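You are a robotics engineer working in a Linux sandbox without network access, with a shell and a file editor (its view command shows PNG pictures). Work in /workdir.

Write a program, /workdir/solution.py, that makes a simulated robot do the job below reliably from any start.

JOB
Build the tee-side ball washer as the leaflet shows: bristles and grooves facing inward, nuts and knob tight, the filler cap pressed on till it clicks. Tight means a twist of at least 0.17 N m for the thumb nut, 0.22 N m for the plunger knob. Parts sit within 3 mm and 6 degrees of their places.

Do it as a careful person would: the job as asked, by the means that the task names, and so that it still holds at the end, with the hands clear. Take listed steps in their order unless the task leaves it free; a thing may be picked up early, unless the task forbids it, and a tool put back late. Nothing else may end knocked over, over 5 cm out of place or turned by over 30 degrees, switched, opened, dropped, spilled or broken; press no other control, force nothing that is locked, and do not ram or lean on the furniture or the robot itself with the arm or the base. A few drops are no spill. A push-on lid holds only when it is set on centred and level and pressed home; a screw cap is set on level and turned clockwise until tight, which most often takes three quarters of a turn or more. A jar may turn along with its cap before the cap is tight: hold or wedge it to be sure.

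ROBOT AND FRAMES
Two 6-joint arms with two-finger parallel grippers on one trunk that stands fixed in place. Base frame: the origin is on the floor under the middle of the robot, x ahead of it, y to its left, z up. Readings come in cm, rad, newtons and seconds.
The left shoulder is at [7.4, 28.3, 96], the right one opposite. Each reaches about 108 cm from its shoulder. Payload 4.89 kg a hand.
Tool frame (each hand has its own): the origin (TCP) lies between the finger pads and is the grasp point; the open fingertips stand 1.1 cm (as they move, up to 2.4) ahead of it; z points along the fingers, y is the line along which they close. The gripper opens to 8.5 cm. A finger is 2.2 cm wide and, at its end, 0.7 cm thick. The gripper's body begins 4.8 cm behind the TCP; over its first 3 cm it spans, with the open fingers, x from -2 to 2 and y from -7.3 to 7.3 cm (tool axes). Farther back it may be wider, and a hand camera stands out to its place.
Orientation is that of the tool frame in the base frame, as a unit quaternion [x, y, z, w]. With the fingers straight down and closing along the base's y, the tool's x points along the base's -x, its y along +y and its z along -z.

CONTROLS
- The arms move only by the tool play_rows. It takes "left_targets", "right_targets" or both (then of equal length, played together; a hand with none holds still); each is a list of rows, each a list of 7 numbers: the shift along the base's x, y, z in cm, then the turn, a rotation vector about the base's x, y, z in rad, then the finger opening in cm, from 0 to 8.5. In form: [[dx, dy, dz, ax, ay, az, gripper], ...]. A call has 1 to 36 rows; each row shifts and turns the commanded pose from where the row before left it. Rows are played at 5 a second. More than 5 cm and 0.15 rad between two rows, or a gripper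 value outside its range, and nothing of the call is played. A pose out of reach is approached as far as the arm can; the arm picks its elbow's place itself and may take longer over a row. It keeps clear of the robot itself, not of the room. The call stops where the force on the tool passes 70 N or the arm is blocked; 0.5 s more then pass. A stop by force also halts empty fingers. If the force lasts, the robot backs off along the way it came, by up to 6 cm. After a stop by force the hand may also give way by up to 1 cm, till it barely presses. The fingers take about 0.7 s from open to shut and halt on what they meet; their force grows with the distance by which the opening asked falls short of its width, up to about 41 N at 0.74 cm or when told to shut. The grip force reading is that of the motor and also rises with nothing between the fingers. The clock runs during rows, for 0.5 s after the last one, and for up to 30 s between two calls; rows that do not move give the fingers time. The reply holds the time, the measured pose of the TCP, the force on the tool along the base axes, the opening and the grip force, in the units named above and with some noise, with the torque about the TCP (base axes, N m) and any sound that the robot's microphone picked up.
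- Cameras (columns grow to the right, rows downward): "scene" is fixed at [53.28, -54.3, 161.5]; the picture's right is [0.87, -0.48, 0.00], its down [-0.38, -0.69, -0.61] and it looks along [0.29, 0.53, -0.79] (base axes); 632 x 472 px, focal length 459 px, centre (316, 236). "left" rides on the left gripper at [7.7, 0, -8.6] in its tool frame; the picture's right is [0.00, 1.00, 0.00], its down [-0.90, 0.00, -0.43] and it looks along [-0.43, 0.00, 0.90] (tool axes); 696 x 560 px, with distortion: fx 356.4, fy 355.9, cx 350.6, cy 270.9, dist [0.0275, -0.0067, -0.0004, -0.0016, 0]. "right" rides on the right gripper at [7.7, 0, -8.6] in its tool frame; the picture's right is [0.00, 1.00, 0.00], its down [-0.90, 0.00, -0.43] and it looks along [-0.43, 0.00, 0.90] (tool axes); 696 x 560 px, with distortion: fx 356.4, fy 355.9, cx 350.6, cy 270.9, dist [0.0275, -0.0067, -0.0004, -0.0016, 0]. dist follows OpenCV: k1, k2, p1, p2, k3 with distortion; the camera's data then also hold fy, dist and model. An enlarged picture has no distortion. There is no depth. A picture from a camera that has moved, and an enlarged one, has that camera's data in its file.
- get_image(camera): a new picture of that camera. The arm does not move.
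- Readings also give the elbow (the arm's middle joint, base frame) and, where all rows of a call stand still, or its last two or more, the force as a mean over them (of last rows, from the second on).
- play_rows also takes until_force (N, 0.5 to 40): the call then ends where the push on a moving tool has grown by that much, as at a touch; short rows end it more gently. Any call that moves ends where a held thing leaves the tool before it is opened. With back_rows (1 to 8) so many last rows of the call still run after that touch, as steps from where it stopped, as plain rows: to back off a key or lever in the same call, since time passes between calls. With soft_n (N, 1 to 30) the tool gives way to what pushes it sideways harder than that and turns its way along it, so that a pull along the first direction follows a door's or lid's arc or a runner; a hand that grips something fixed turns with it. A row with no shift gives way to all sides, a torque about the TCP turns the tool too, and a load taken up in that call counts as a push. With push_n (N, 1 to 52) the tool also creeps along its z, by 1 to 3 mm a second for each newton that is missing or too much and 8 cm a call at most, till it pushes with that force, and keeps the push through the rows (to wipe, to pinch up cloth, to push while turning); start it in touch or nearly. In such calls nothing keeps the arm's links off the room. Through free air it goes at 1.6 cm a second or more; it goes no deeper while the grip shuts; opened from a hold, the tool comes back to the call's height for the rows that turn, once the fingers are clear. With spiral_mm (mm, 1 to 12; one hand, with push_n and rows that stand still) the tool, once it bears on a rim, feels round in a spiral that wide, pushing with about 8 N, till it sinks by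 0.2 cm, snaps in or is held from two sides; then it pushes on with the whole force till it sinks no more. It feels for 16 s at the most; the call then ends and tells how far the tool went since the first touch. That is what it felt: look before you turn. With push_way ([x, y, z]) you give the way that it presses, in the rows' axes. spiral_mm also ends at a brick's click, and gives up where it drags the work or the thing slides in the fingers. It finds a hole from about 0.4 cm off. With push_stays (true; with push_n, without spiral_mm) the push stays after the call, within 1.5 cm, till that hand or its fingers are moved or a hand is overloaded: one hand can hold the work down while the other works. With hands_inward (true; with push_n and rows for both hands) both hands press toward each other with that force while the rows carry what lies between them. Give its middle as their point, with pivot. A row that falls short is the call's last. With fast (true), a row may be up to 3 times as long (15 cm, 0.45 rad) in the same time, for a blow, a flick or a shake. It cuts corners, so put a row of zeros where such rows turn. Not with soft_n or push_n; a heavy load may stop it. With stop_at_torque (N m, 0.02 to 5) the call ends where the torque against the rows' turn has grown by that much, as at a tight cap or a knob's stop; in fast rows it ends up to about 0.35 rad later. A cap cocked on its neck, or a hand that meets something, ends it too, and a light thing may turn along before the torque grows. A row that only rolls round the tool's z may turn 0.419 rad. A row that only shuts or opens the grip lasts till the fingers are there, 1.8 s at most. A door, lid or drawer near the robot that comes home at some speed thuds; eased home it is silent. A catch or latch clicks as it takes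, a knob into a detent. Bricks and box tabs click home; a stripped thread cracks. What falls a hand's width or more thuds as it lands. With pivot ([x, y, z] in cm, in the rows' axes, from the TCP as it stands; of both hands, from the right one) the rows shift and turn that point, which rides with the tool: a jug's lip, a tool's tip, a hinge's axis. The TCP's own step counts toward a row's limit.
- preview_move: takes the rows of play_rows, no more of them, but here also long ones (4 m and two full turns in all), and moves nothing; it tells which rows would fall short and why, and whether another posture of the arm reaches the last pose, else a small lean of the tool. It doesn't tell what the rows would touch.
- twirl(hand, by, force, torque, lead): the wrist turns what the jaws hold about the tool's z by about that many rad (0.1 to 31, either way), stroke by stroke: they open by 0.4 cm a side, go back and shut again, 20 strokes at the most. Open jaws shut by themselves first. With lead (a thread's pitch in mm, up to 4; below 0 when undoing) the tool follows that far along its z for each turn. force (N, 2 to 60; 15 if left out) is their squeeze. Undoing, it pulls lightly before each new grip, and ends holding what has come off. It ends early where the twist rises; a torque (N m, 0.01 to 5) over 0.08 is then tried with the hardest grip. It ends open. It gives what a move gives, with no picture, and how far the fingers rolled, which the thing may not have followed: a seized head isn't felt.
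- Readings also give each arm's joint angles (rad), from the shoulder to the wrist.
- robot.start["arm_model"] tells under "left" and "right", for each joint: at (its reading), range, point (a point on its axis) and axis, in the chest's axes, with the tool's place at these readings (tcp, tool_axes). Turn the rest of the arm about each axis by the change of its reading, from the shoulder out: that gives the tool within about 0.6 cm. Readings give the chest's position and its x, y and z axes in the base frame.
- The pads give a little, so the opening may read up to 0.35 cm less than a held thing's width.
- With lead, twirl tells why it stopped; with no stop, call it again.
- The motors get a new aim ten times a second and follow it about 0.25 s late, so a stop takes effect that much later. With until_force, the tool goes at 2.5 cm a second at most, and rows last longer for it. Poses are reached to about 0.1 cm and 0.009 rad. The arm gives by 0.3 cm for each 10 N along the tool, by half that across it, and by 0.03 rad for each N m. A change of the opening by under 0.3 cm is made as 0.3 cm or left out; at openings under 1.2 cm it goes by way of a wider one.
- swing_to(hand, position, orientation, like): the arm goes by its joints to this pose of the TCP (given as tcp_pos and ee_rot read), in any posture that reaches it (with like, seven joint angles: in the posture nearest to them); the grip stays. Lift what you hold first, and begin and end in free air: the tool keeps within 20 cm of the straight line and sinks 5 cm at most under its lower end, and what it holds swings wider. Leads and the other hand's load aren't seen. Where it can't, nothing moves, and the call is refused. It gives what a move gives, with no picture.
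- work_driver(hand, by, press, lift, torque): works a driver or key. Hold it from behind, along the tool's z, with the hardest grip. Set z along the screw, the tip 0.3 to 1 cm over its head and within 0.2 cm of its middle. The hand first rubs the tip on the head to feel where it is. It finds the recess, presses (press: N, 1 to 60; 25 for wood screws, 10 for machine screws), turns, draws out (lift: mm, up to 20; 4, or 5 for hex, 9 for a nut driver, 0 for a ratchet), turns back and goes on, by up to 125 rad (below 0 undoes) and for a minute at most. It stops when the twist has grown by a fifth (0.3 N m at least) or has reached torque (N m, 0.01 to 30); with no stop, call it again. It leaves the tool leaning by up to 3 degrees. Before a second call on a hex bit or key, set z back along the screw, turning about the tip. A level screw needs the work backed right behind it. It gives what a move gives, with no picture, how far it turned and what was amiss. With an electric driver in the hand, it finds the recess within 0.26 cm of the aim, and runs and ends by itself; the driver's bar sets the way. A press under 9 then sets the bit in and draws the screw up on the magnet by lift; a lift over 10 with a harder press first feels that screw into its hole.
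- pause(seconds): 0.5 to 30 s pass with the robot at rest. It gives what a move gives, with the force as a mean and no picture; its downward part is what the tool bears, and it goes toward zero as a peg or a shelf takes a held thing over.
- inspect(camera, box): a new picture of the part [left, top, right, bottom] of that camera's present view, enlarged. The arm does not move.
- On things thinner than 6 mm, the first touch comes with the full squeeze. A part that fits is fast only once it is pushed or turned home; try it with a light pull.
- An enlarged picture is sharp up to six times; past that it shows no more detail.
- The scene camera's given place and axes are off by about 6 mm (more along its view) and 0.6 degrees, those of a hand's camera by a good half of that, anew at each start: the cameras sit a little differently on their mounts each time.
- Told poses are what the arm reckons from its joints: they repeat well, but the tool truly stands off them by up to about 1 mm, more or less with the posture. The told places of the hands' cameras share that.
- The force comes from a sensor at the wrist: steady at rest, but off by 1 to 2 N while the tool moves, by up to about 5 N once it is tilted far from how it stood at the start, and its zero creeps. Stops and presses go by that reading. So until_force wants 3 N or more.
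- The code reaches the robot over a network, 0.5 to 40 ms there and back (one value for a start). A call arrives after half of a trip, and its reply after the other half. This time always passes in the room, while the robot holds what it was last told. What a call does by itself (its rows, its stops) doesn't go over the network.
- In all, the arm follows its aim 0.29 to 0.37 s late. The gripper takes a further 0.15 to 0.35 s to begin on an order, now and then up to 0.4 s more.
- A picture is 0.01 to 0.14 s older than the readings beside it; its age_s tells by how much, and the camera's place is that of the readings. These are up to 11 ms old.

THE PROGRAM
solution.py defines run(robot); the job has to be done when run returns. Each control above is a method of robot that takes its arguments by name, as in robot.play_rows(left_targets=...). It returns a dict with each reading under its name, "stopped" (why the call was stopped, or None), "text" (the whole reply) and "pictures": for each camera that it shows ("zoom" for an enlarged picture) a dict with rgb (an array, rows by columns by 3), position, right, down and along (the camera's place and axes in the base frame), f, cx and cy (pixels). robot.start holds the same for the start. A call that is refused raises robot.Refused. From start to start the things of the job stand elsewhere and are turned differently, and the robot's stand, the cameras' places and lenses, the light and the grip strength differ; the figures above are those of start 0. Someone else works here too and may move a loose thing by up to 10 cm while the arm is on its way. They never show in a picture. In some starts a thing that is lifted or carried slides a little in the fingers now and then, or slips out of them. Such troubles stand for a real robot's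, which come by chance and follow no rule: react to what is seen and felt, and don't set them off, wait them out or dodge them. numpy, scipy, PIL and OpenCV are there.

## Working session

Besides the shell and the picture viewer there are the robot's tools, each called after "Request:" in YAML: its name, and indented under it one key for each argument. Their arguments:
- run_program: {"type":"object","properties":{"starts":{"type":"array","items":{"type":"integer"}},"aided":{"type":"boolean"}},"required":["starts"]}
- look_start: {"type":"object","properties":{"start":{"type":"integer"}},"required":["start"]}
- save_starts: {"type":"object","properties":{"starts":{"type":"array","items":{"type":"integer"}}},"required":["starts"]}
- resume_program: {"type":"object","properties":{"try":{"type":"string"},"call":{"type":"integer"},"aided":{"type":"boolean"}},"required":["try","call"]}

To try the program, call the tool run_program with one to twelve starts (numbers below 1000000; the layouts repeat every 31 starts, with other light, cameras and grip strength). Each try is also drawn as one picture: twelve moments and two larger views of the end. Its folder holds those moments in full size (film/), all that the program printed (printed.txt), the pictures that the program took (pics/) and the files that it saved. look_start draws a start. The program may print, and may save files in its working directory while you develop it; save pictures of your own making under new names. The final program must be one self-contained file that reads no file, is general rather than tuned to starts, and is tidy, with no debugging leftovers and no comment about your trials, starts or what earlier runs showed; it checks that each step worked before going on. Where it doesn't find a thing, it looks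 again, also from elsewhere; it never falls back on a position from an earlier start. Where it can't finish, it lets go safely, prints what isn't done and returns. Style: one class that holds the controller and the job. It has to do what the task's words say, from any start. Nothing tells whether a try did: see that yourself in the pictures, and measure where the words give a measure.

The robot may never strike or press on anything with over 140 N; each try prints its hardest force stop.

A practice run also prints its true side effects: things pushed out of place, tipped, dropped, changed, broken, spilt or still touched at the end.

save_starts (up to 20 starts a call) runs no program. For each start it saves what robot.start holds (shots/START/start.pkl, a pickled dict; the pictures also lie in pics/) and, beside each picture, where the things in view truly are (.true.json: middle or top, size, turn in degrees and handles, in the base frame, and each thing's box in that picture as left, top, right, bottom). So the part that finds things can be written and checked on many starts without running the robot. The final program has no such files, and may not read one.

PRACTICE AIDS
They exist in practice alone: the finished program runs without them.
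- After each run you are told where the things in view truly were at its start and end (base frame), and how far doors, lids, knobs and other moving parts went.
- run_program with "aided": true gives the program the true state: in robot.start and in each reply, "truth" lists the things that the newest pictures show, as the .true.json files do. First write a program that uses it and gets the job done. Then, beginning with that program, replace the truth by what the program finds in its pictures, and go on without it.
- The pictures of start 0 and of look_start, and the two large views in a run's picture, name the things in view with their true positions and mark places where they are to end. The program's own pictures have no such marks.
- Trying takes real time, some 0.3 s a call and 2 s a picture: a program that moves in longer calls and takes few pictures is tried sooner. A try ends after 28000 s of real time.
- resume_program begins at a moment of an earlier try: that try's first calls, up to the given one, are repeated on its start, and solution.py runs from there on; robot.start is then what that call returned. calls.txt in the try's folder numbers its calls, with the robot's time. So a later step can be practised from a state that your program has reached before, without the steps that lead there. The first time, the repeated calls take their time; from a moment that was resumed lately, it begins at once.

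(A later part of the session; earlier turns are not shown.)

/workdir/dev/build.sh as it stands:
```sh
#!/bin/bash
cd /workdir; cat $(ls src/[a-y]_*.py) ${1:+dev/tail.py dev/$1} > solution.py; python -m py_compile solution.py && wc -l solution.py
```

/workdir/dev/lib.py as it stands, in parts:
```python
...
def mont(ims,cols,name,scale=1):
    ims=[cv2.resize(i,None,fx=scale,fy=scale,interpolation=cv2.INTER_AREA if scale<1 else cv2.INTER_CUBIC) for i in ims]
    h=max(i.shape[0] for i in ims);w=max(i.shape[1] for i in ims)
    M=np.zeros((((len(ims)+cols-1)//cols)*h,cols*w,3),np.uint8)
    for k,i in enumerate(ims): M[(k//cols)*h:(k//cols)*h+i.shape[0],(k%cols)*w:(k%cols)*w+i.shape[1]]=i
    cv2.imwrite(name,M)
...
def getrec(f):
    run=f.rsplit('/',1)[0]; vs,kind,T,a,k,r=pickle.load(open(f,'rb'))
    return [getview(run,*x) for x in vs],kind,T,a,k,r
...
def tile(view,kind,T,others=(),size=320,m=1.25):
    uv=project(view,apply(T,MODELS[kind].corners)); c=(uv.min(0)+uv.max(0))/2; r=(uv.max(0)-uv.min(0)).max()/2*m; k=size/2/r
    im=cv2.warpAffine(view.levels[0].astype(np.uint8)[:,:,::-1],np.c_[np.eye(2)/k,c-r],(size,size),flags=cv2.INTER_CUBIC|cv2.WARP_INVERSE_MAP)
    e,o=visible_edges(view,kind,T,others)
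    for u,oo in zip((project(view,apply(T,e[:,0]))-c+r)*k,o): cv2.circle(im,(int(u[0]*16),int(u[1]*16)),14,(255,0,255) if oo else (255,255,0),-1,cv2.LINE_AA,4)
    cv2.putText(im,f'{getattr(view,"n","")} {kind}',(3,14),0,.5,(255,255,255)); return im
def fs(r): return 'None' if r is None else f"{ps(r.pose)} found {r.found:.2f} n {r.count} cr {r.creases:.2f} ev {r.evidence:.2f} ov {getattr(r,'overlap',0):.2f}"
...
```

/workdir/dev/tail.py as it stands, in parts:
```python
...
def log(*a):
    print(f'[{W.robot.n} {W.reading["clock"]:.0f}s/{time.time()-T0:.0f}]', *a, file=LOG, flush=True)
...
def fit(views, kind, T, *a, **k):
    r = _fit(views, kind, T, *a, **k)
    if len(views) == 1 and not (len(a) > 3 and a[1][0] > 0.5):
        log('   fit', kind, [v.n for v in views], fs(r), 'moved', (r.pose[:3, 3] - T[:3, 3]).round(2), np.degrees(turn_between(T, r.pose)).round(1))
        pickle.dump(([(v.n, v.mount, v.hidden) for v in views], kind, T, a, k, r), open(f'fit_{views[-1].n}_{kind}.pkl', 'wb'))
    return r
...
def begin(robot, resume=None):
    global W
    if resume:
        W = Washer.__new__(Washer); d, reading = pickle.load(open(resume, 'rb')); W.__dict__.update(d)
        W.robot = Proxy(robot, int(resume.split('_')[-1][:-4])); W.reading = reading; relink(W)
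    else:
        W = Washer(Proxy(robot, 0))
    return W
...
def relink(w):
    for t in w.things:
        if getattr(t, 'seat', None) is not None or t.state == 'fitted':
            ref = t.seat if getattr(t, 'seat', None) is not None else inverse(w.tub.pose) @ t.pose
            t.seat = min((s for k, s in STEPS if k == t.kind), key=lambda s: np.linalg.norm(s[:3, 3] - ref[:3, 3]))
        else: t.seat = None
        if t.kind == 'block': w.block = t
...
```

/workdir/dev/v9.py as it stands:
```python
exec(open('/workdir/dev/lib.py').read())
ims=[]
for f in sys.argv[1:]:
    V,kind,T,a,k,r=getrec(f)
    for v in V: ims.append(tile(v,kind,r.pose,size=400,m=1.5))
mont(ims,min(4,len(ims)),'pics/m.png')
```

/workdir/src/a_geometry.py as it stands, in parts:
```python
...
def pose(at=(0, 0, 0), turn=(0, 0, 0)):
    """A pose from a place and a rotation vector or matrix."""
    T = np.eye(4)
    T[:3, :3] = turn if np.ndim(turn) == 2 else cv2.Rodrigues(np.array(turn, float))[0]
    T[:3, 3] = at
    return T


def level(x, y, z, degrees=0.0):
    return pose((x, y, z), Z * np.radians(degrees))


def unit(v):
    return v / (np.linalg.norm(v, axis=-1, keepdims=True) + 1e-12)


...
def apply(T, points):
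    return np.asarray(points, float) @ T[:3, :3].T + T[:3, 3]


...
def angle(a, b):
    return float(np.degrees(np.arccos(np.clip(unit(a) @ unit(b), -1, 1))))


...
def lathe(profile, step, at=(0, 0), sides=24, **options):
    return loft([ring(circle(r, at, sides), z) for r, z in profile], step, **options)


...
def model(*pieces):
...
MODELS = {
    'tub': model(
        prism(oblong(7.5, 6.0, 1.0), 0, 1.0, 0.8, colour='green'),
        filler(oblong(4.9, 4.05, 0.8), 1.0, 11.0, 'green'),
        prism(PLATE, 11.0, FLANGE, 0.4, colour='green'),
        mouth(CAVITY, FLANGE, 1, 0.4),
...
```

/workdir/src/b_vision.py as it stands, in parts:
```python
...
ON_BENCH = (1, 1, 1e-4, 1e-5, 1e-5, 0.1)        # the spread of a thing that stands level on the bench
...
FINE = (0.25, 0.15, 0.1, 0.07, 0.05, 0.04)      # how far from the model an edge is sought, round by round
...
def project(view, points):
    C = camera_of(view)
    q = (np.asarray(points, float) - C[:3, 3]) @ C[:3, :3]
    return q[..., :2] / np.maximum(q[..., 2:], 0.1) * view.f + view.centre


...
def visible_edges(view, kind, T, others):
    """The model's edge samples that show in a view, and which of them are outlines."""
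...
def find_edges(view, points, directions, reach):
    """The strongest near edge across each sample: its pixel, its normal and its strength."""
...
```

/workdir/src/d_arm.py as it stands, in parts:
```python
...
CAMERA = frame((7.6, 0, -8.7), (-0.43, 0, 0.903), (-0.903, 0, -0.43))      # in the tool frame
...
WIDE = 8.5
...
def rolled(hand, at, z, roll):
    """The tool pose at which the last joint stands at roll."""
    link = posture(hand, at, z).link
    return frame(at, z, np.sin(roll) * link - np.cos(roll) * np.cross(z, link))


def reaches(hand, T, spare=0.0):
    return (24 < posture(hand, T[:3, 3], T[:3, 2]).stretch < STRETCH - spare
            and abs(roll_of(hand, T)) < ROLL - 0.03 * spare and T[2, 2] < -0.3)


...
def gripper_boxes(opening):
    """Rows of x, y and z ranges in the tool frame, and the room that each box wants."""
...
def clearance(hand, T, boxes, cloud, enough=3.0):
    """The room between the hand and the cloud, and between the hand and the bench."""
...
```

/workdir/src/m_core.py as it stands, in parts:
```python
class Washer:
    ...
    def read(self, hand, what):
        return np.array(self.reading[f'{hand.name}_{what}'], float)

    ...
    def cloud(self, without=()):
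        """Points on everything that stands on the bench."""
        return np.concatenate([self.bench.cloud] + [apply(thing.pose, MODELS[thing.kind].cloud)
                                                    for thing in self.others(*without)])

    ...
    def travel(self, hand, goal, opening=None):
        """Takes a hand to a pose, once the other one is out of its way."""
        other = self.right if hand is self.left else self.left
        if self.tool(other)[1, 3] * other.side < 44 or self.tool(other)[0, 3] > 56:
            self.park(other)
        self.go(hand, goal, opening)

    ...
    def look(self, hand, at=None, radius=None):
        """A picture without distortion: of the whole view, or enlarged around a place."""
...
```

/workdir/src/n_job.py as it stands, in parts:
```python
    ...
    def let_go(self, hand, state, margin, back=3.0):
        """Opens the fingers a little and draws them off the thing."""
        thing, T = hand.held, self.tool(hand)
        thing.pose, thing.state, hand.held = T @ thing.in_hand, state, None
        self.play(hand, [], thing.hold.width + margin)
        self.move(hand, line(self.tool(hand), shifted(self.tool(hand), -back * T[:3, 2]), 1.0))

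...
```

```bash
cd /workdir; cut -c1-230 runs/018_start12/log.txt | head -90
```

```text
[242 580s/2] STEP cap
[246 587s/9]    recognise cap [244, 246] [ 66.66 -43.08  74.  ] yaw 2.1 tilt 0.0 found 0.96 n 106 cr 0.00 ev 0.41 ov 0.52 0.8s
[246 587s/9]   picks cap right tool [ 66.66 -43.08  76.81] yaw -177.9 tilt 180.0 w 2.4 op 4.4 cost 0.8 then {'seat': '[65.92  4.64 87.8 ] yaw 30.9 tilt 0.0', 'height': 0.0, 'cost': 0.31} 0.7s
[248 592s/13]    fit cap [248] [ 66.69 -43.12  74.  ] yaw 2.1 tilt 0.1 found 0.94 n 54 cr 0.00 ev 0.40 ov 0.00 moved [ 0.03 -0.04  0.  ] [-0.   0.1  0. ]
[251 598s/18]   took cap [66.73, -43.15, 79.28] F [0.1, 0.4, -0.1] T [-0.07, 0.04, 0.0] op 2.41 gf 28.8 
[251 598s/18] SAVED fetched
[252 598s/19]    fit cap [252] [ 66.67 -43.13  76.5 ] yaw 2.1 tilt 0.3 found 1.00 n 44 cr 0.00 ev 0.37 ov 0.00 moved [-0.03  0.03  0.  ] [-0.  0. -0.]
[252 598s/19]   in_hand [0.057 0.035 2.777] [ -0.    0.  -57.3] op 2.41
[252 598s/19]    load TRUE-EST [ 0.03 -0.07 -0.05] yaw -49.0 tilt 0 (est 2.1 0.3)
[254 602s/25]    fit cap [254] [66.96  5.27 93.24] yaw 30.6 tilt 0.3 found 1.00 n 43 cr 0.00 ev 0.36 ov 0.00 moved [-0.05  0.04  0.  ] [-0.  0.  0.]
[254 602s/25]   in_hand [0.049 0.065 2.777] [ -0.    0.  -57.3] op 2.41
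[254 602s/25]    load TRUE-EST [ 0.04 -0.07  0.01] yaw -21.0 tilt 0 (est 30.6 0.3)
[255 602s/26]    fit tub [255] [69.42  5.51 74.01] yaw -73.8 tilt 0.0 found 0.82 n 89 cr 0.94 ev 0.54 ov 0.00 moved [ 0.06 -0.1   0.01] [ 0.  -0.   0.3]
[255 602s/26]    fit cover [255] [69.33  5.56 86.2 ] yaw -73.6 tilt 0.0 found 0.86 n 135 cr 0.92 ev 1.04 ov 0.00 moved [-0.08  0.05  0.  ] [-0.  -0.   0.2]
[262 611s/40] SAVED put on
[264 613s/42]    fit tub [264] [69.38  5.5  73.98] yaw -74.0 tilt 0.1 found 0.81 n 107 cr 0.27 ev 0.50 ov 0.00 moved [-0.03 -0.   -0.02] [-0.  -0.1 -0.2]
[264 613s/42]    fit cover [264] [69.31  5.55 86.2 ] yaw -73.6 tilt 0.0 found 0.78 n 116 cr 0.86 ev 0.72 ov 0.00 moved [-0.06  0.04 -0.  ] [-0.  -0.   0.5]
[264 613s/42]    fit cap [264] [65.87  4.57 88.07] yaw -74.0 tilt 0.0 found 0.96 n 54 cr 0.00 ev 0.42 ov 0.00 moved [-0.02  0.03  0.27] [-0. -0. -0.]
[264 613s/42]   gauge cap 0.27 TRUE-EST [ 0.03 -0.07 -0.12] yaw -20.0 tilt 0 (est -74.0 0.0)
[269 623s/56]    > rows r until_force=25 [65.91, 4.57, 91.43] F [-0.3, -0.2, 2.4] T [-0.06, 0.04, 0.01] op 0.0 gf 18.9 heard: snap | sto TOUCH  stopped in row 23 (right hand): the force on the tool changed by as much as was asked;
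[272 626s/60]    fit tub [272] [69.38  5.5  73.97] yaw -74.2 tilt 0.0 found 0.86 n 104 cr 0.11 ev 0.56 ov 0.00 moved [ 0.01 -0.01 -0.03] [ 0.   0.  -0.1]
[272 626s/60]    fit cover [272] [69.33  5.54 86.2 ] yaw -73.6 tilt 0.0 found 0.76 n 116 cr 0.93 ev 0.70 ov 0.00 moved [-0.05  0.04 -0.  ] [-0.  -0.   0.6]
[272 626s/60]    fit cap [272] [65.9   4.54 87.93] yaw -74.3 tilt 0.0 found 0.98 n 54 cr 0.00 ev 0.43 ov 0.00 moved [-0.01  0.01  0.13] [-0.  -0.  -0.1]
[272 626s/60]   gauge cap 0.13 TRUE-EST [ 0.   -0.04 -0.08] yaw -20.0 tilt 0 (est -74.3 0.0)
[272 626s/60] SAVED done cap
[272 626s/60] STEP bumper
[276 633s/66]    recognise bumper [274, 276] [ 82.45 -44.35  74.  ] yaw 13.2 tilt 0.0 found 1.00 n 132 cr 0.00 ev 0.55 ov 0.79 0.4s
[276 633s/66]   picks bumper right tool [ 82.45 -44.35  76.51] yaw -166.8 tilt 180.0 w 2.8 op 4.8 cost 0.5 then {'seat': '[69.38  5.5  89.5 ] yaw 105.8 tilt 0.0', 'height': 0.0, 'cost': 0.41} 0.0s
[278 636s/68]    fit bumper [278] [ 82.43 -44.34  74.  ] yaw 13.0 tilt 0.2 found 1.00 n 66 cr 0.00 ev 0.55 ov 0.00 moved [-0.02  0.01  0.  ] [-0.  -0.2 -0.2]
[281 642s/73]   took bumper [82.4, -44.32, 78.98] F [0.2, 0.5, 0.2] T [-0.09, 0.06, 0.02] op 2.77 gf 28.9 
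[281 642s/73] SAVED fetched
[282 642s/74]    fit bumper [282] [ 82.43 -44.25  76.46] yaw 12.6 tilt 0.2 found 1.00 n 56 cr 0.00 ev 0.47 ov 0.00 moved [0.03 0.07 0.  ] [-0.1  0.3 -0.6]
[282 642s/74]   in_hand [-0.036  0.064  2.519] [ -0.1   0.  -57.3] op 2.77
[282 642s/74]    load TRUE-EST [-0.03 -0.05 -0.01] yaw 13.0 tilt 0 (est 12.6 0.2)
[284 647s/80]    fit bumper [284] [68.34  9.2  94.21] yaw 105.8 tilt 0.6 found 1.00 n 55 cr 0.00 ev 0.46 ov 0.00 moved [-0.04  0.06  0.  ] [-0.2 -0.1 -0.5]
[284 647s/80]   in_hand [-0.064  0.024  2.519] [ -0.1   0.  -57.3] op 2.77
[284 647s/80]    load TRUE-EST [ 0.05 -0.1   0.04] yaw 106.0 tilt 1 (est 105.8 0.6)
[285 647s/81]    fit tub [285] [69.34  5.5  73.98] yaw -74.1 tilt 0.0 found 0.93 n 54 cr 0.00 ev 0.38 ov 0.00 moved [-0.04  0.01 -0.02] [-0.  -0.   0.1]
[285 647s/81]    fit paddle [285] [69.31  5.56 75.4 ] yaw -74.0 tilt 0.0 found 1.00 n 22 cr 0.95 ev 0.27 ov 0.00 moved [-0.03  0.05  0.  ] [-0. -0.  0.]
[292 659s/92] SAVED put on
[294 660s/93]    fit tub [294] [69.18  5.61 74.  ] yaw -73.8 tilt 0.1 found 0.67 n 46 cr 1.00 ev 0.18 ov 0.00 moved [-0.17  0.11  0.  ] [ 0.1 -0.   0.2]
[294 660s/94]    fit paddle [294] [69.32  5.62 75.4 ] yaw -73.9 tilt 0.0 found 1.00 n 14 cr 0.00 ev 0.12 ov 0.00 moved [ 0.14  0.02 -0.  ] [-0.  0. -0.]
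[294 660s/94]    fit bumper [294] [69.32  5.61 89.34] yaw -73.6 tilt 0.5 found 0.98 n 62 cr 0.00 ev 0.50 ov 0.00 moved [-0.   -0.01 -0.16] [ 0.5 -0.   0.3]
[294 660s/94]   gauge bumper -0.14 TRUE-EST [-0.02 -0.11  0.11] yaw 107.0 tilt 0 (est -73.6 0.5)
[294 660s/94] SAVED done bumper
[294 660s/94] STEP knob
[298 667s/100]    recognise knob [296, 298] [ 94.28 -42.36  74.  ] yaw -0.8 tilt 3.7 found 0.92 n 96 cr 0.00 ev 0.33 ov 0.91 0.4s
[298 667s/100]   picks knob right tool [ 94.22 -42.61  77.97] yaw 77.4 tilt 176.3 w 3.88 op 5.88 cost 0.5 then {'seat': '[69.17  5.6  90.4 ] yaw 136.2 tilt 0.0', 'height': 0.0, 'cost': 0.04} 0.1s
[300 675s/105]    fit knob [300] [ 94.33 -42.41  74.  ] yaw -0.9 tilt 3.7 found 0.68 n 60 cr 0.00 ev 0.18 ov 0.00 moved [ 0.05 -0.06 -0.  ] [-0.   0.  -0.2]
[303 680s/110]   took knob [94.24, -42.7, 80.45] F [0.2, 0.1, 0.0] T [-0.04, 0.05, 0.03] op 3.81 gf 29.0 
[303 680s/110] SAVED fetched
[304 680s/110]    fit knob [304] [ 94.4  -42.28  76.45] yaw -0.9 tilt 3.6 found 0.66 n 56 cr 0.00 ev 0.15 ov 0.00 moved [0.1  0.14 0.01] [-0.1 -0.  -0. ]
[304 680s/111]   in_hand [-0.082  0.058  4.078] [  5.   -0.1 -57.1] op 3.81
[304 680s/111]    load TRUE-EST [-0.04 -0.01  0.08] yaw -30.0 tilt 0 (est -0.9 1.4)
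[304 680s/111]    EXC in put_on RuntimeError('the knob cannot be put in as it is held')
[304 680s/111]    EXC in fit_part RuntimeError('the knob cannot be put in as it is held')
[304 680s/111] TROUBLE RuntimeError('the knob cannot be put in as it is held') @ plan < line_up < put_on < fit_part
[304 680s/111] SAVED trouble
[313 691s/124] stock 0.6s [309, 310, 312, 313] tub [69.2  5.6 81.6] -74/0; block [74.4 34.2 76. ] -91/0; nut [ 72.4 -37.3  75.3] -0/3; nut [ 62.4 -30.7  74.5] -0/0; nut [ 92.6 -24.9  74.7] 108/87
[313 691s/124] STEP knob
[314 691s/125]    fit knob [314] [ 66.65 -50.96 116.96] yaw 101.5 tilt 11.3 found 0.91 n 53 cr 0.00 ev 0.36 ov 0.00 moved [0.07 0.01 0.01] [-0.   0.4  0. ]
[314 691s/125]   in_hand [-0.153  0.064  4.079] [  4.6  -0.1 -57.1] op 3.81
[314 691s/125]    load TRUE-EST [-0.15 -0.05  0.03] yaw 73.0 tilt 10 (est 101.5 11.3)
[314 691s/125]    EXC in put_on RuntimeError('the knob cannot be put in as it is held')
[314 691s/125]    EXC in fit_part RuntimeError('the knob cannot be put in as it is held')
[314 691s/125] TROUBLE RuntimeError('the knob cannot be put in as it is held') @ plan < line_up < put_on < fit_part
[314 691s/125] SAVED trouble
[323 700s/137] stock 0.5s [319, 320, 322, 323] tub [69.2  5.6 81.6] -74/0; block [74.4 34.2 76. ] -91/0; nut [ 62.4 -30.6  74.9] 1/6; nut [ 72.2 -37.2  75.8] -1/2; nut [ 92.3 -24.9  75.1] 80/90
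[328 712s/147] STEP knob
[332 717s/152]    recognise knob [330, 332] [ 73.51 -46.3   74.1 ] yaw -0.9 tilt 0.0 found 0.95 n 99 cr 0.00 ev 0.37 ov 0.90 0.4s
[332 717s/152]   picks knob right tool [ 73.51 -46.3   78.07] yaw 179.1 tilt 180.0 w 3.88 op 5.88 cost 0.1 then {'seat': '[69.17  5.6  90.4 ] yaw 31.2 tilt 0.0', 'height': 0.0, 'cost': 0.02} 0.1s
[334 720s/155]    fit knob [334] [ 73.51 -46.35  74.1 ] yaw -0.9 tilt 0.8 found 0.88 n 60 cr 0.00 ev 0.38 ov 0.00 moved [ 0.   -0.05  0.  ] [-0.  -0.8  0. ]
[337 726s/158]   took knob [73.44, -46.34, 80.6] F [-0.1, 0.0, -0.4] T [-0.02, 0.01, 0.02] op 3.75 gf 28.5 
[337 726s/158] SAVED fetched
[338 726s/159]    fit knob [338] [ 73.49 -46.28  76.63] yaw -0.9 tilt 1.3 found 0.96 n 53 cr 0.00 ev 0.41 ov 0.00 moved [ 0.    0.06 -0.  ] [-0.  -0.5 -0. ]
[338 726s/159]   in_hand [0.011 0.06  3.974] [  0.4   0.  -57.3] op 3.75
[338 726s/159]    load TRUE-EST [ 0.05 -0.12 -0.08] yaw 44.0 tilt 0 (est -0.9 1.3)
[340 730s/164]    fit knob [340] [70.86  6.68 94.07] yaw 31.0 tilt 0.2 found 0.94 n 54 cr 0.00 ev 0.40 ov 0.00 moved [ 0.    0.07 -0.  ] [ 0.3 -0.5  0. ]
[340 730s/164]   in_hand [-0.031  0.062  3.974] [  0.4   0.  -57.3] op 3.75
[340 730s/164]    load TRUE-EST [ 0.05 -0.08 -0.02] yaw 75.0 tilt 1 (est 31.0 0.2)
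[341 730s/165]    fit tub [341] [69.31  5.51 73.99] yaw -74.3 tilt 0.1 found 0.86 n 63 cr 0.00 ev 0.38 ov 0.00 moved [ 0.14 -0.09 -0.01] [-0.   0.1 -0.4]
[341 730s/165]    fit bumper [341] [69.39  5.58 89.34] yaw -73.1 tilt 0.5 found 0.98 n 56 cr 0.00 ev 0.45 ov 0.00 moved [-0.09  0.05 -0.  ] [-0.   0.   0.8]
[345 737s/177]    > rows r until_force=5 [69.48, 5.47, 95.15] F [-0.1, 0.1, 0.9] T [0.0, 0.03, 0.03] op 3.75 gf 29.0 stopped in row 4  TOUCH 
[347 740s/180] SAVED put on
[349 741s/182]    fit tub [349] [69.39  5.55 73.97] yaw -74.2 tilt 0.0 found 0.90 n 83 cr 0.94 ev 0.62 ov 0.00 moved [ 0.05  0.04 -0.03] [ 0.  -0.   0.1]
[349 741s/182]    fit bumper [349] [69.54  5.44 89.34] yaw -73.4 tilt 0.5 found 0.98 n 42 cr 0.00 ev 0.33 ov 0.00 moved [ 0.01 -0.13 -0.  ] [-0.  -0.   0.6]
[349 741s/182]    fit knob [349] [69.54  5.43 90.67] yaw -74.2 tilt 0.0 found 0.20 n 60 cr 0.00 ev -0.30 ov 0.00 moved [-0.    0.    0.27] [-0. -0. -0.]
[349 741s/182]    fit knob [349] [69.5   5.5  91.21] yaw -74.3 tilt 0.0 found 0.80 n 61 cr 0.00 ev 0.31 ov 0.00 moved [-0.04  0.07  0.41] [-0.   0.  -0.1]
[349 741s/182]    fit knob [349] [69.5   5.5  91.22] yaw -74.3 tilt 0.0 found 0.80 n 61 cr 0.00 ev 0.31 ov 0.00 moved [-0.04  0.07  0.02] [-0.   0.  -0.1]
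[349 741s/182]    fit knob [349] [69.5   5.49 91.22] yaw -74.3 tilt 0.0 found 0.80 n 61 cr 0.00 ev 0.31 ov 0.00 moved [-0.04  0.06 -0.38] [-0.   0.  -0.1]
```

```bash
cd /workdir; cut -c1-230 runs/018_start12/log.txt | sed -n 91,135p; python dev/v9.py runs/018_start12/fit_294_tub.pkl runs/018_start12/fit_264_tub.pkl runs/018_start12/fit_285_tub.pkl runs/018_start12/fit_349_tub.pkl
```

```text
[349 741s/182]   gauge knob 0.81 TRUE-EST [ 0.   -0.1  -0.16] yaw 75.0 tilt 1 (est -74.3 0.0)
[352 814s/307]    > twirl r by=25.132741228718345 force=15 torque=0.3 lead=1.25 [69.3, 5.6, 95.0] F [0.2, -0.2, 0.4] T [0.01, 0.05, 0.01] op 5.52 gf 0.0 fingers rolled: 18.326 | strokes: 7
[354 815s/309]    fit tub [354] [69.36  5.44 73.97] yaw -74.1 tilt 0.1 found 0.86 n 74 cr 0.00 ev 0.45 ov 0.00 moved [-0.03 -0.1  -0.03] [-0.   0.1  0.1]
[354 815s/309]    fit bumper [354] [69.47  5.5  89.34] yaw -72.6 tilt 0.5 found 0.59 n 49 cr 0.00 ev 0.07 ov 0.00 moved [-0.05  0.04  0.  ] [-0.  -0.   1.3]
[354 815s/309]    fit knob [354] [69.33  5.48 90.6 ] yaw -73.7 tilt 0.0 found 0.81 n 62 cr 0.00 ev 0.32 ov 0.00 moved [-0.05  0.03  0.2 ] [-0.   0.   0.5]
[354 815s/309]    fit knob [354] [69.35  5.48 90.67] yaw -73.7 tilt 0.0 found 0.71 n 62 cr 0.00 ev 0.22 ov 0.00 moved [-0.03  0.03 -0.13] [0.  0.  0.5]
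[354 815s/309]    fit knob [354] [69.37  5.46 90.89] yaw -74.0 tilt 0.0 found 0.31 n 62 cr 0.00 ev -0.20 ov 0.00 moved [-0.    0.01 -0.31] [-0.  -0.   0.2]
[354 815s/309]    fit knob [354] [69.39  5.45 91.58] yaw -74.1 tilt 0.0 found 0.37 n 63 cr 0.00 ev -0.14 ov 0.00 moved [ 0.01 -0.   -0.02] [-0. -0.  0.]
[354 815s/309]   gauge knob 0.20 TRUE-EST [-0.03  0.01  0.15] yaw 108.0 tilt 0 (est -73.7 0.0)
[356 872s/409]    > twirl r by=12.566370614359172 force=15 torque=0.3 lead=1.25 [69.29, 5.53, 94.63] F [0.4, -0.4, 0.0] T [0.03, 0.08, 0.03] op 5.52 gf 0.0 fingers rolled: 12.566 | strokes: 5
[358 874s/411]    fit tub [358] [69.33  5.46 73.96] yaw -74.1 tilt 0.1 found 0.88 n 80 cr 0.00 ev 0.50 ov 0.00 moved [-0.04  0.01 -0.04] [-0.   0.1  0.1]
[358 874s/411]    fit bumper [358] [69.46  5.51 89.34] yaw -72.8 tilt 0.5 found 0.60 n 48 cr 0.00 ev 0.08 ov 0.00 moved [-0.04  0.03  0.  ] [-0. -0.  1.]
[358 874s/411]    fit knob [358] [69.41  5.53 90.54] yaw -73.6 tilt 0.0 found 0.50 n 62 cr 0.00 ev 0.00 ov 0.00 moved [-0.05  0.03  0.14] [-0.  -0.   0.4]
[358 874s/411]    fit knob [358] [69.41  5.53 90.54] yaw -73.6 tilt 0.0 found 0.50 n 62 cr 0.00 ev 0.00 ov 0.00 moved [-0.05  0.03 -0.26] [-0.  -0.   0.4]
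[358 874s/411]    fit knob [358] [69.45  5.51 90.98] yaw -73.9 tilt 0.0 found 0.31 n 62 cr 0.00 ev -0.20 ov 0.00 moved [-0.01  0.01 -0.22] [ 0.  -0.   0.1]
[358 874s/411]    fit knob [358] [69.48  5.49 91.49] yaw -74.2 tilt 0.0 found 0.37 n 63 cr 0.00 ev -0.14 ov 0.00 moved [ 0.02 -0.01 -0.11] [ 0.   0.  -0.1]
[358 874s/411]    EXC in gauge RuntimeError('the knob is not on its seat')
[358 874s/411]    EXC in fit_part RuntimeError('the knob is not on its seat')
[358 874s/411] TROUBLE RuntimeError('the knob is not on its seat') @ gauge < screw_down < fit_part
[358 874s/411] SAVED trouble
[366 883s/420] stock 0.6s [362, 363, 365, 366] tub [69.4  5.5 81.6] -74/0; block [74.4 34.2 76. ] -91/0; nut [ 72.5 -37.1  75.4] 0/13; nut [ 92.5 -24.9  75.2] 87/98; nut [ 62.4 -30.4  74.5] 0/0
[366 883s/420] STEP knob
[372 888s/427] stock 0.6s [368, 369, 371, 372] tub [69.4  5.5 81.6] -74/0; block [74.4 34.2 76. ] -91/0; nut [ 72.3 -37.2  75.5] -1/0; nut [ 62.4 -30.7  74.5] -0/0; nut [ 93.  -24.8  74.6] 98/102
[378 894s/434] stock 0.5s [374, 375, 377, 378] tub [69.4  5.5 81.6] -74/0; block [74.4 34.2 76. ] -91/0; nut [ 72.3 -37.2  75.6] -0/6; nut [ 62.4 -30.6  74.6] 1/5; nut [ 92.5 -24.8  75.1] 81/90
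[384 900s/441] stock 0.6s [380, 381, 383, 384] tub [69.4  5.5 81.6] -74/0; block [74.4 34.2 76. ] -91/0; nut [ 72.4 -37.2  75.6] 0/7; nut [ 92.5 -24.9  75.1] 101/90; nut [ 62.4 -30.4  74.5] 0/0
[390 905s/447] stock 0.7s [386, 387, 389, 390] tub [69.4  5.5 81.6] -74/0; block [74.4 34.2 76. ] -91/0; nut [ 72.3 -37.2  75.5] 1/0; nut [ 62.4 -30.7  74.5] -0/0; nut [ 92.6 -24.9  74.7] 105/81
[390 905s/447]    EXC in fetch RuntimeError('the knob is not to be seen')
[390 905s/447]    EXC in put_on RuntimeError('the knob is not to be seen')
[390 905s/447]    EXC in fit_part RuntimeError('the knob is not to be seen')
[390 905s/447] TROUBLE RuntimeError('the knob is not to be seen') @ find < fetch < put_on < fit_part
[390 905s/447] SAVED trouble
[398 914s/456] stock 0.6s [394, 395, 397, 398] tub [69.4  5.5 81.6] -74/0; block [74.4 34.2 76. ] -91/0; nut [ 72.3 -37.2  75.7] -1/7; nut [ 62.4 -30.7  74.7] 1/6; nut [ 92.3 -24.8  75.1] 79/90
[398 914s/456] STEP knob
[404 919s/463] stock 0.6s [400, 401, 403, 404] tub [69.4  5.5 81.6] -74/0; block [74.4 34.2 76. ] -91/0; nut [ 72.4 -37.3  75.8] 1/8; nut [ 62.2 -30.5  75.2] 42/96; nut [ 92.6 -24.9  75.1] 95/90
[410 924s/470] stock 0.7s [406, 407, 409, 410] tub [69.4  5.5 81.6] -74/0; block [74.4 34.2 76. ] -91/0; nut [ 72.3 -37.2  75.5] 1/0; nut [ 62.4 -30.7  74.5] 0/0; nut [ 92.6 -24.9  74.7] 104/82
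[416 931s/478] stock 0.5s [412, 413, 415, 416] tub [69.4  5.5 81.6] -74/0; block [74.4 34.2 76. ] -91/0; nut [ 72.3 -37.2  75.8] 1/5; nut [ 62.4 -30.6  74.7] 0/5; nut [ 92.6 -24.8  74.7] 86/94
[422 937s/484] stock 0.6s [418, 419, 421, 422] tub [69.4  5.5 81.6] -74/0; block [74.4 34.2 76. ] -91/0; nut [ 72.4 -37.2  74.5] 0/0; nut [ 62.2 -30.4  75.1] 31/90; nut [ 92.8 -24.9  74.6] 94/89
[422 937s/484]    EXC in fetch RuntimeError('the knob is not to be seen')
[422 937s/484]    EXC in put_on RuntimeError('the knob is not to be seen')
[422 937s/484]    EXC in fit_part RuntimeError('the knob is not to be seen')
[422 937s/484] TROUBLE RuntimeError('the knob is not to be seen') @ find < fetch < put_on < fit_part
[422 937s/484] SAVED trouble
[430 944s/492] stock 0.6s [426, 427, 429, 430] tub [69.4  5.5 81.6] -74/0; block [74.4 34.2 76. ] -91/0; nut [ 72.4 -37.2  75.3] 0/2; nut [ 62.4 -30.8  74.4] 0/6; nut [ 92.6 -24.9  75. ] 95/99
[430 944s/492] STEP knob
[436 952s/501] stock 0.5s [432, 433, 435, 436] tub [69.4  5.5 81.6] -74/0; block [74.4 34.2 76. ] -91/0; nut [ 72.4 -37.2  75.6] 0/8; nut [ 62.4 -30.6  74.6] 1/7; nut [ 92.6 -24.9  74.5] 83/92
```

View /workdir/pics/m.png

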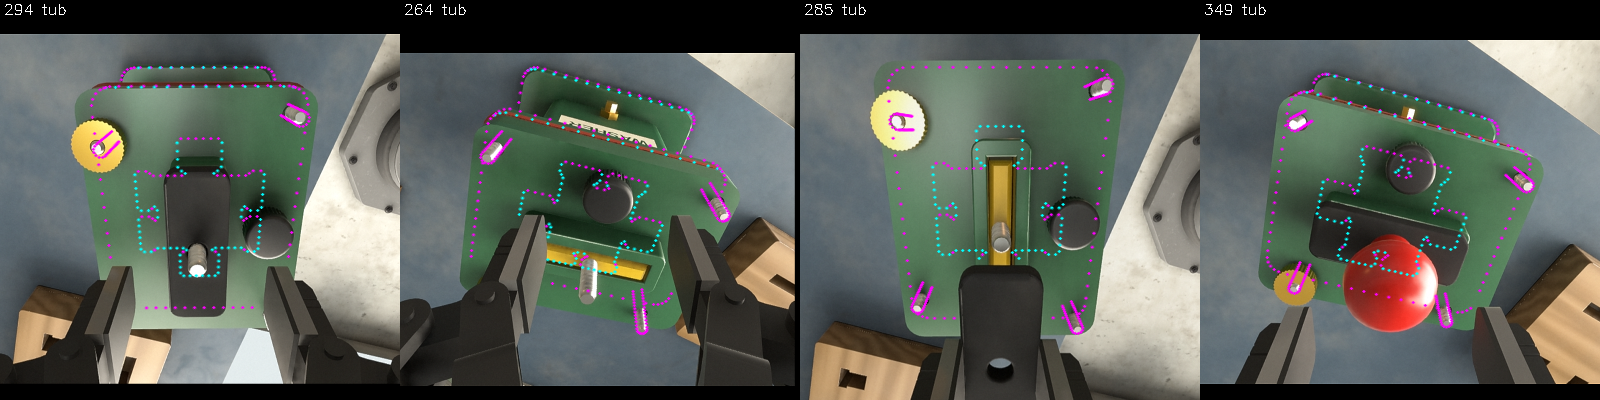

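```bash
cd /workdir; cat > dev/x5.py <<'E'
def low_view(w,hand,at,elev,az,dist=14):
    best=None
    for roll in np.linspace(-2.8,2.8,29):
      for e2 in np.radians(np.arange(18,60,4)):
        for a2 in np.radians(np.arange(az-40,az+41,10)):
            z=np.array([np.cos(e2)*np.cos(a2),np.cos(e2)*np.sin(a2),-np.sin(e2)])
            R=rolled(hand,at-z*10,z,roll)[:3,:3]; ray=R@unit(np.array([-0.42,0,1]))
            T=pose(at-ray*dist*1.3-R@CAMERA[:3,3],R)
            c=abs(angle(ray,-Z)-(90-elev))+abs(np.degrees(a2)-az)/20
            if (best is None or c<best[0]) and reaches(hand,T,1) and min(clearance(hand,T,gripper_boxes(WIDE),w.cloud()))>1.5: best=(c,T)
    w.travel(hand,best[1],WIDE); v=w.look(hand,at,3.0); log('view',v.n,best[0]); return v
def run(robot):
    w=begin(robot,'/workdir/runs/015_start12/state_240.pkl')
    w.let_go(w.right,'fitted',1.0,4); relink(w)
    k=[t for t in w.things if t.kind=='knob'][0]; at=np.array([94.27,-42.45,76.05])
    V=[low_view(w,w.right,at,e,a) for e,a in ((15,0),(18,-40),(40,0),(62,20))]
    pickle.dump(([(v.n,v.mount,v.hidden) for v in V],'knob',None,(),{},None),open('rec_knob.pkl','wb'))
E
dev/build.sh x5.py
```

```text
1949 solution.py
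```

Request:
resume_program:
  try: "015_start12"
  call: 240

```text
start 12: the program ran to its end; ended at 600 s after 10 calls; force stops 0; side effects: none; picture: runs/019_start12/film.png
truly, at the start (base frame, cm): washer tub middle [74.4, 4.7, 81.5], turned -71.0 degrees; brush strip middle [78.1, 41.7, 80.4], turned -91.0 degrees; brush strip middle [78.0, 36.7, 80.4], turned -91.0 degrees; brush strip middle [77.9, 31.7, 80.4], turned -91.0 degrees; brush strip middle [77.8, 26.7, 80.4], turned -91.0 degrees; guide rail middle [70.5, 42.8, 80.4], turned -91.0 degrees; guide rail middle [70.4, 38.3, 80.4], turned -91.0 degrees; ball paddle middle [70.2, 29.3, 82.8], turned -91.0 degrees; lid gasket middle [93.7, -12.8, 75.2], turned -124.0 degrees; washer cover middle [66.6, -13.7, 75.6], turned -86.0 degrees; splash bumper middle [82.4, -44.4, 74.4], turned 14.0 degrees; thumb nut middle [89.3, -29.8, 75.5], turned -123.0 degrees; thumb nut middle [92.7, -24.7, 74.8], turned 129.0 degrees; thumb nut middle [72.4, -37.2, 75.5], turned 175.0 degrees; thumb nut middle [62.4, -30.8, 74.5], turned 110.0 degrees; plunger knob middle [94.2, -42.5, 76.0], turned -31.0 degrees
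truly, at the end (base frame, cm): washer tub middle [69.3, 5.4, 81.5], turned -74.0 degrees; ball paddle middle [69.3, 5.5, 83.6], turned -74.0 degrees; lid gasket middle [69.3, 5.3, 86.0], turned -73.0 degrees; washer cover middle [69.3, 5.5, 87.8], turned -73.0 degrees; splash bumper middle [82.4, -44.4, 74.4], turned 14.0 degrees; thumb nut middle [74.8, 2.4, 88.3], turned -101.0 degrees; thumb nut middle [92.7, -24.7, 74.8], turned 129.0 degrees; thumb nut middle [72.4, -37.2, 75.5], turned 175.0 degrees; thumb nut middle [62.4, -30.8, 74.5], turned 110.0 degrees; plunger knob middle [94.2, -42.5, 76.0], turned -31.0 degrees; filler cap middle [66.7, -43.2, 74.6], turned -49.0 degrees; parts board middle [79.3, -31.0, 74.5], turned -91.0 degrees; gasket rest middle [87.5, -14.5, 74.6], turned -90.0 degrees; brush block middle [74.3, 34.2, 76.0], turned -91.0 degrees
```

```bash
cd /workdir; cat runs/019_start12/log.txt | cut -c1-200; cat > dev/v13.py <<'E'
exec(open('/workdir/dev/lib.py').read())
V=getrec('runs/019_start12/rec_knob.pkl')[0]
r=fit(V,'knob',level(94.27,-42.45,74),ON_BENCH,(0.4,)+FINE); print(fs(r))
mont([tile(v,'knob',r.pose,size=450,m=1.12) for v in V],4,'pics/m.png')
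E
python dev/v13.py
```

```text
[244 585s/7] view 244 0.24848731517087685
[246 590s/13] view 246 0.3724320404244281
[248 593s/16] view 248 0.05721907628499423
[250 600s/22] view 250 0.02171819203573122
[ 94.214 -42.477  74.   ] yaw 0.28 tilt 0.00 found 0.53 n 303 cr 0.00 ev 0.04 ov 0.00
```

View /workdir/pics/m.png

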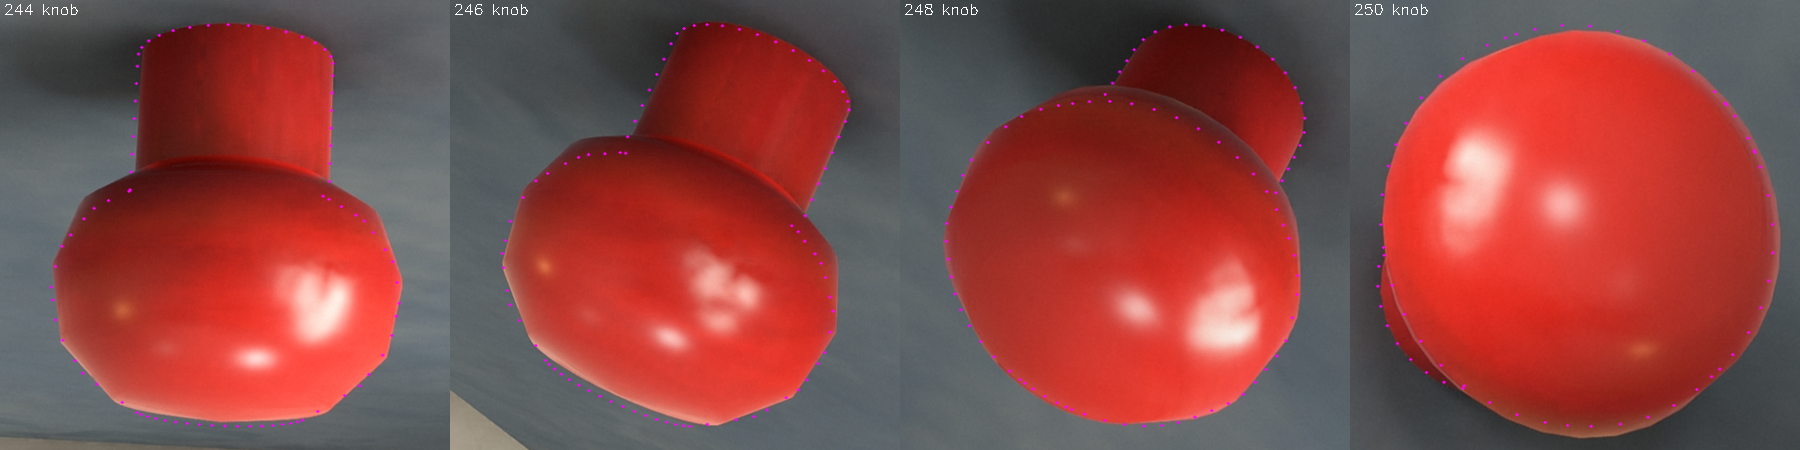

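```bash
cd /workdir; cat > dev/v13.py <<'E'
exec(open('/workdir/dev/lib.py').read())
V=getrec('runs/019_start12/rec_knob.pkl')[0]
SWELL=0.0005
def km(p):
    r0,z0,r1,z1,r2,z2,r3,z3,r4,z4=p
    return model(lathe([(r0,0),(r0,z0)],0.2,sides=32,ends=(True,False),colour='red'),lathe([(r0,z0),(r1,z1),(r2,z2),(r3,z3),(r4,z4)],0.25,sides=40,ends=(False,True),colour='red'))
def cost(p,show=False):
    MODELS['knob']=km(p); c=0; out=[]
    for v in V:
        r=fit([v],'knob',level(94.23,-42.46,74),(.1,.1,.1,1e-4,1e-4,1e-4),(0.2,0.1,0.06,0.05)); out.append(r)
        e,o=visible_edges(v,'knob',r.pose,()); pts=apply(r.pose,e[:,0]); px,al,st,ps_=find_edges(v,pts,e[:,1],0.12)
        d=np.linalg.norm(px-project(v,pts),axis=1)*ps_; c+=np.mean(np.minimum(d,0.08))
    return out if show else c/len(V)
p=np.array([1.1,1.55,1.72,1.95,1.95,2.75,1.8,3.45,1.15,4.0]); best=cost(p); print(best)
for step in (0.08,0.04,0.02,0.01):
    for _ in range(3):
        ch=False
        for i in range(len(p)):
            for s in (step,-step):
                q=p.copy(); q[i]+=s; c=cost(q)
                if c<best-1e-5: p,best,ch=q,c,True; break
        if not ch: break
    print(step,p,best)
R=cost(p,True)
for r in R: print(fs(r))
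mont([tile(v,'knob',r.pose,size=450,m=1.12) for v,r in zip(V,R)],4,'pics/m.png')
E
time python dev/v13.py
```

```text
0.014357526098820978
0.08 [1.1  1.47 1.72 1.95 1.95 2.59 1.8  3.37 1.23 4.  ] 0.007820579276137576
0.04 [1.1  1.47 1.72 1.95 1.95 2.63 1.8  3.41 1.23 4.  ] 0.006405328741282721
0.02 [1.1  1.51 1.72 1.93 1.95 2.61 1.8  3.41 1.21 4.  ] 0.005476295607169508
0.01 [1.1  1.51 1.71 1.92 1.95 2.62 1.8  3.42 1.21 4.01] 0.004870583853495355
[ 94.18  -42.458  73.987] yaw 0.00 tilt 0.00 found 1.00 n 82 cr 0.00 ev 0.68 ov 0.00
[ 94.189 -42.449  73.952] yaw -0.00 tilt 0.00 found 1.00 n 83 cr 0.00 ev 0.69 ov 0.00
[ 94.203 -42.484  73.979] yaw 0.00 tilt 0.00 found 1.00 n 80 cr 0.00 ev 0.67 ov 0.00
[ 94.189 -42.544  74.006] yaw 0.00 tilt 0.00 found 1.00 n 61 cr 0.00 ev 0.51 ov 0.00
real	0m9.274s
user	0m9.728s
sys	0m0.083s
```

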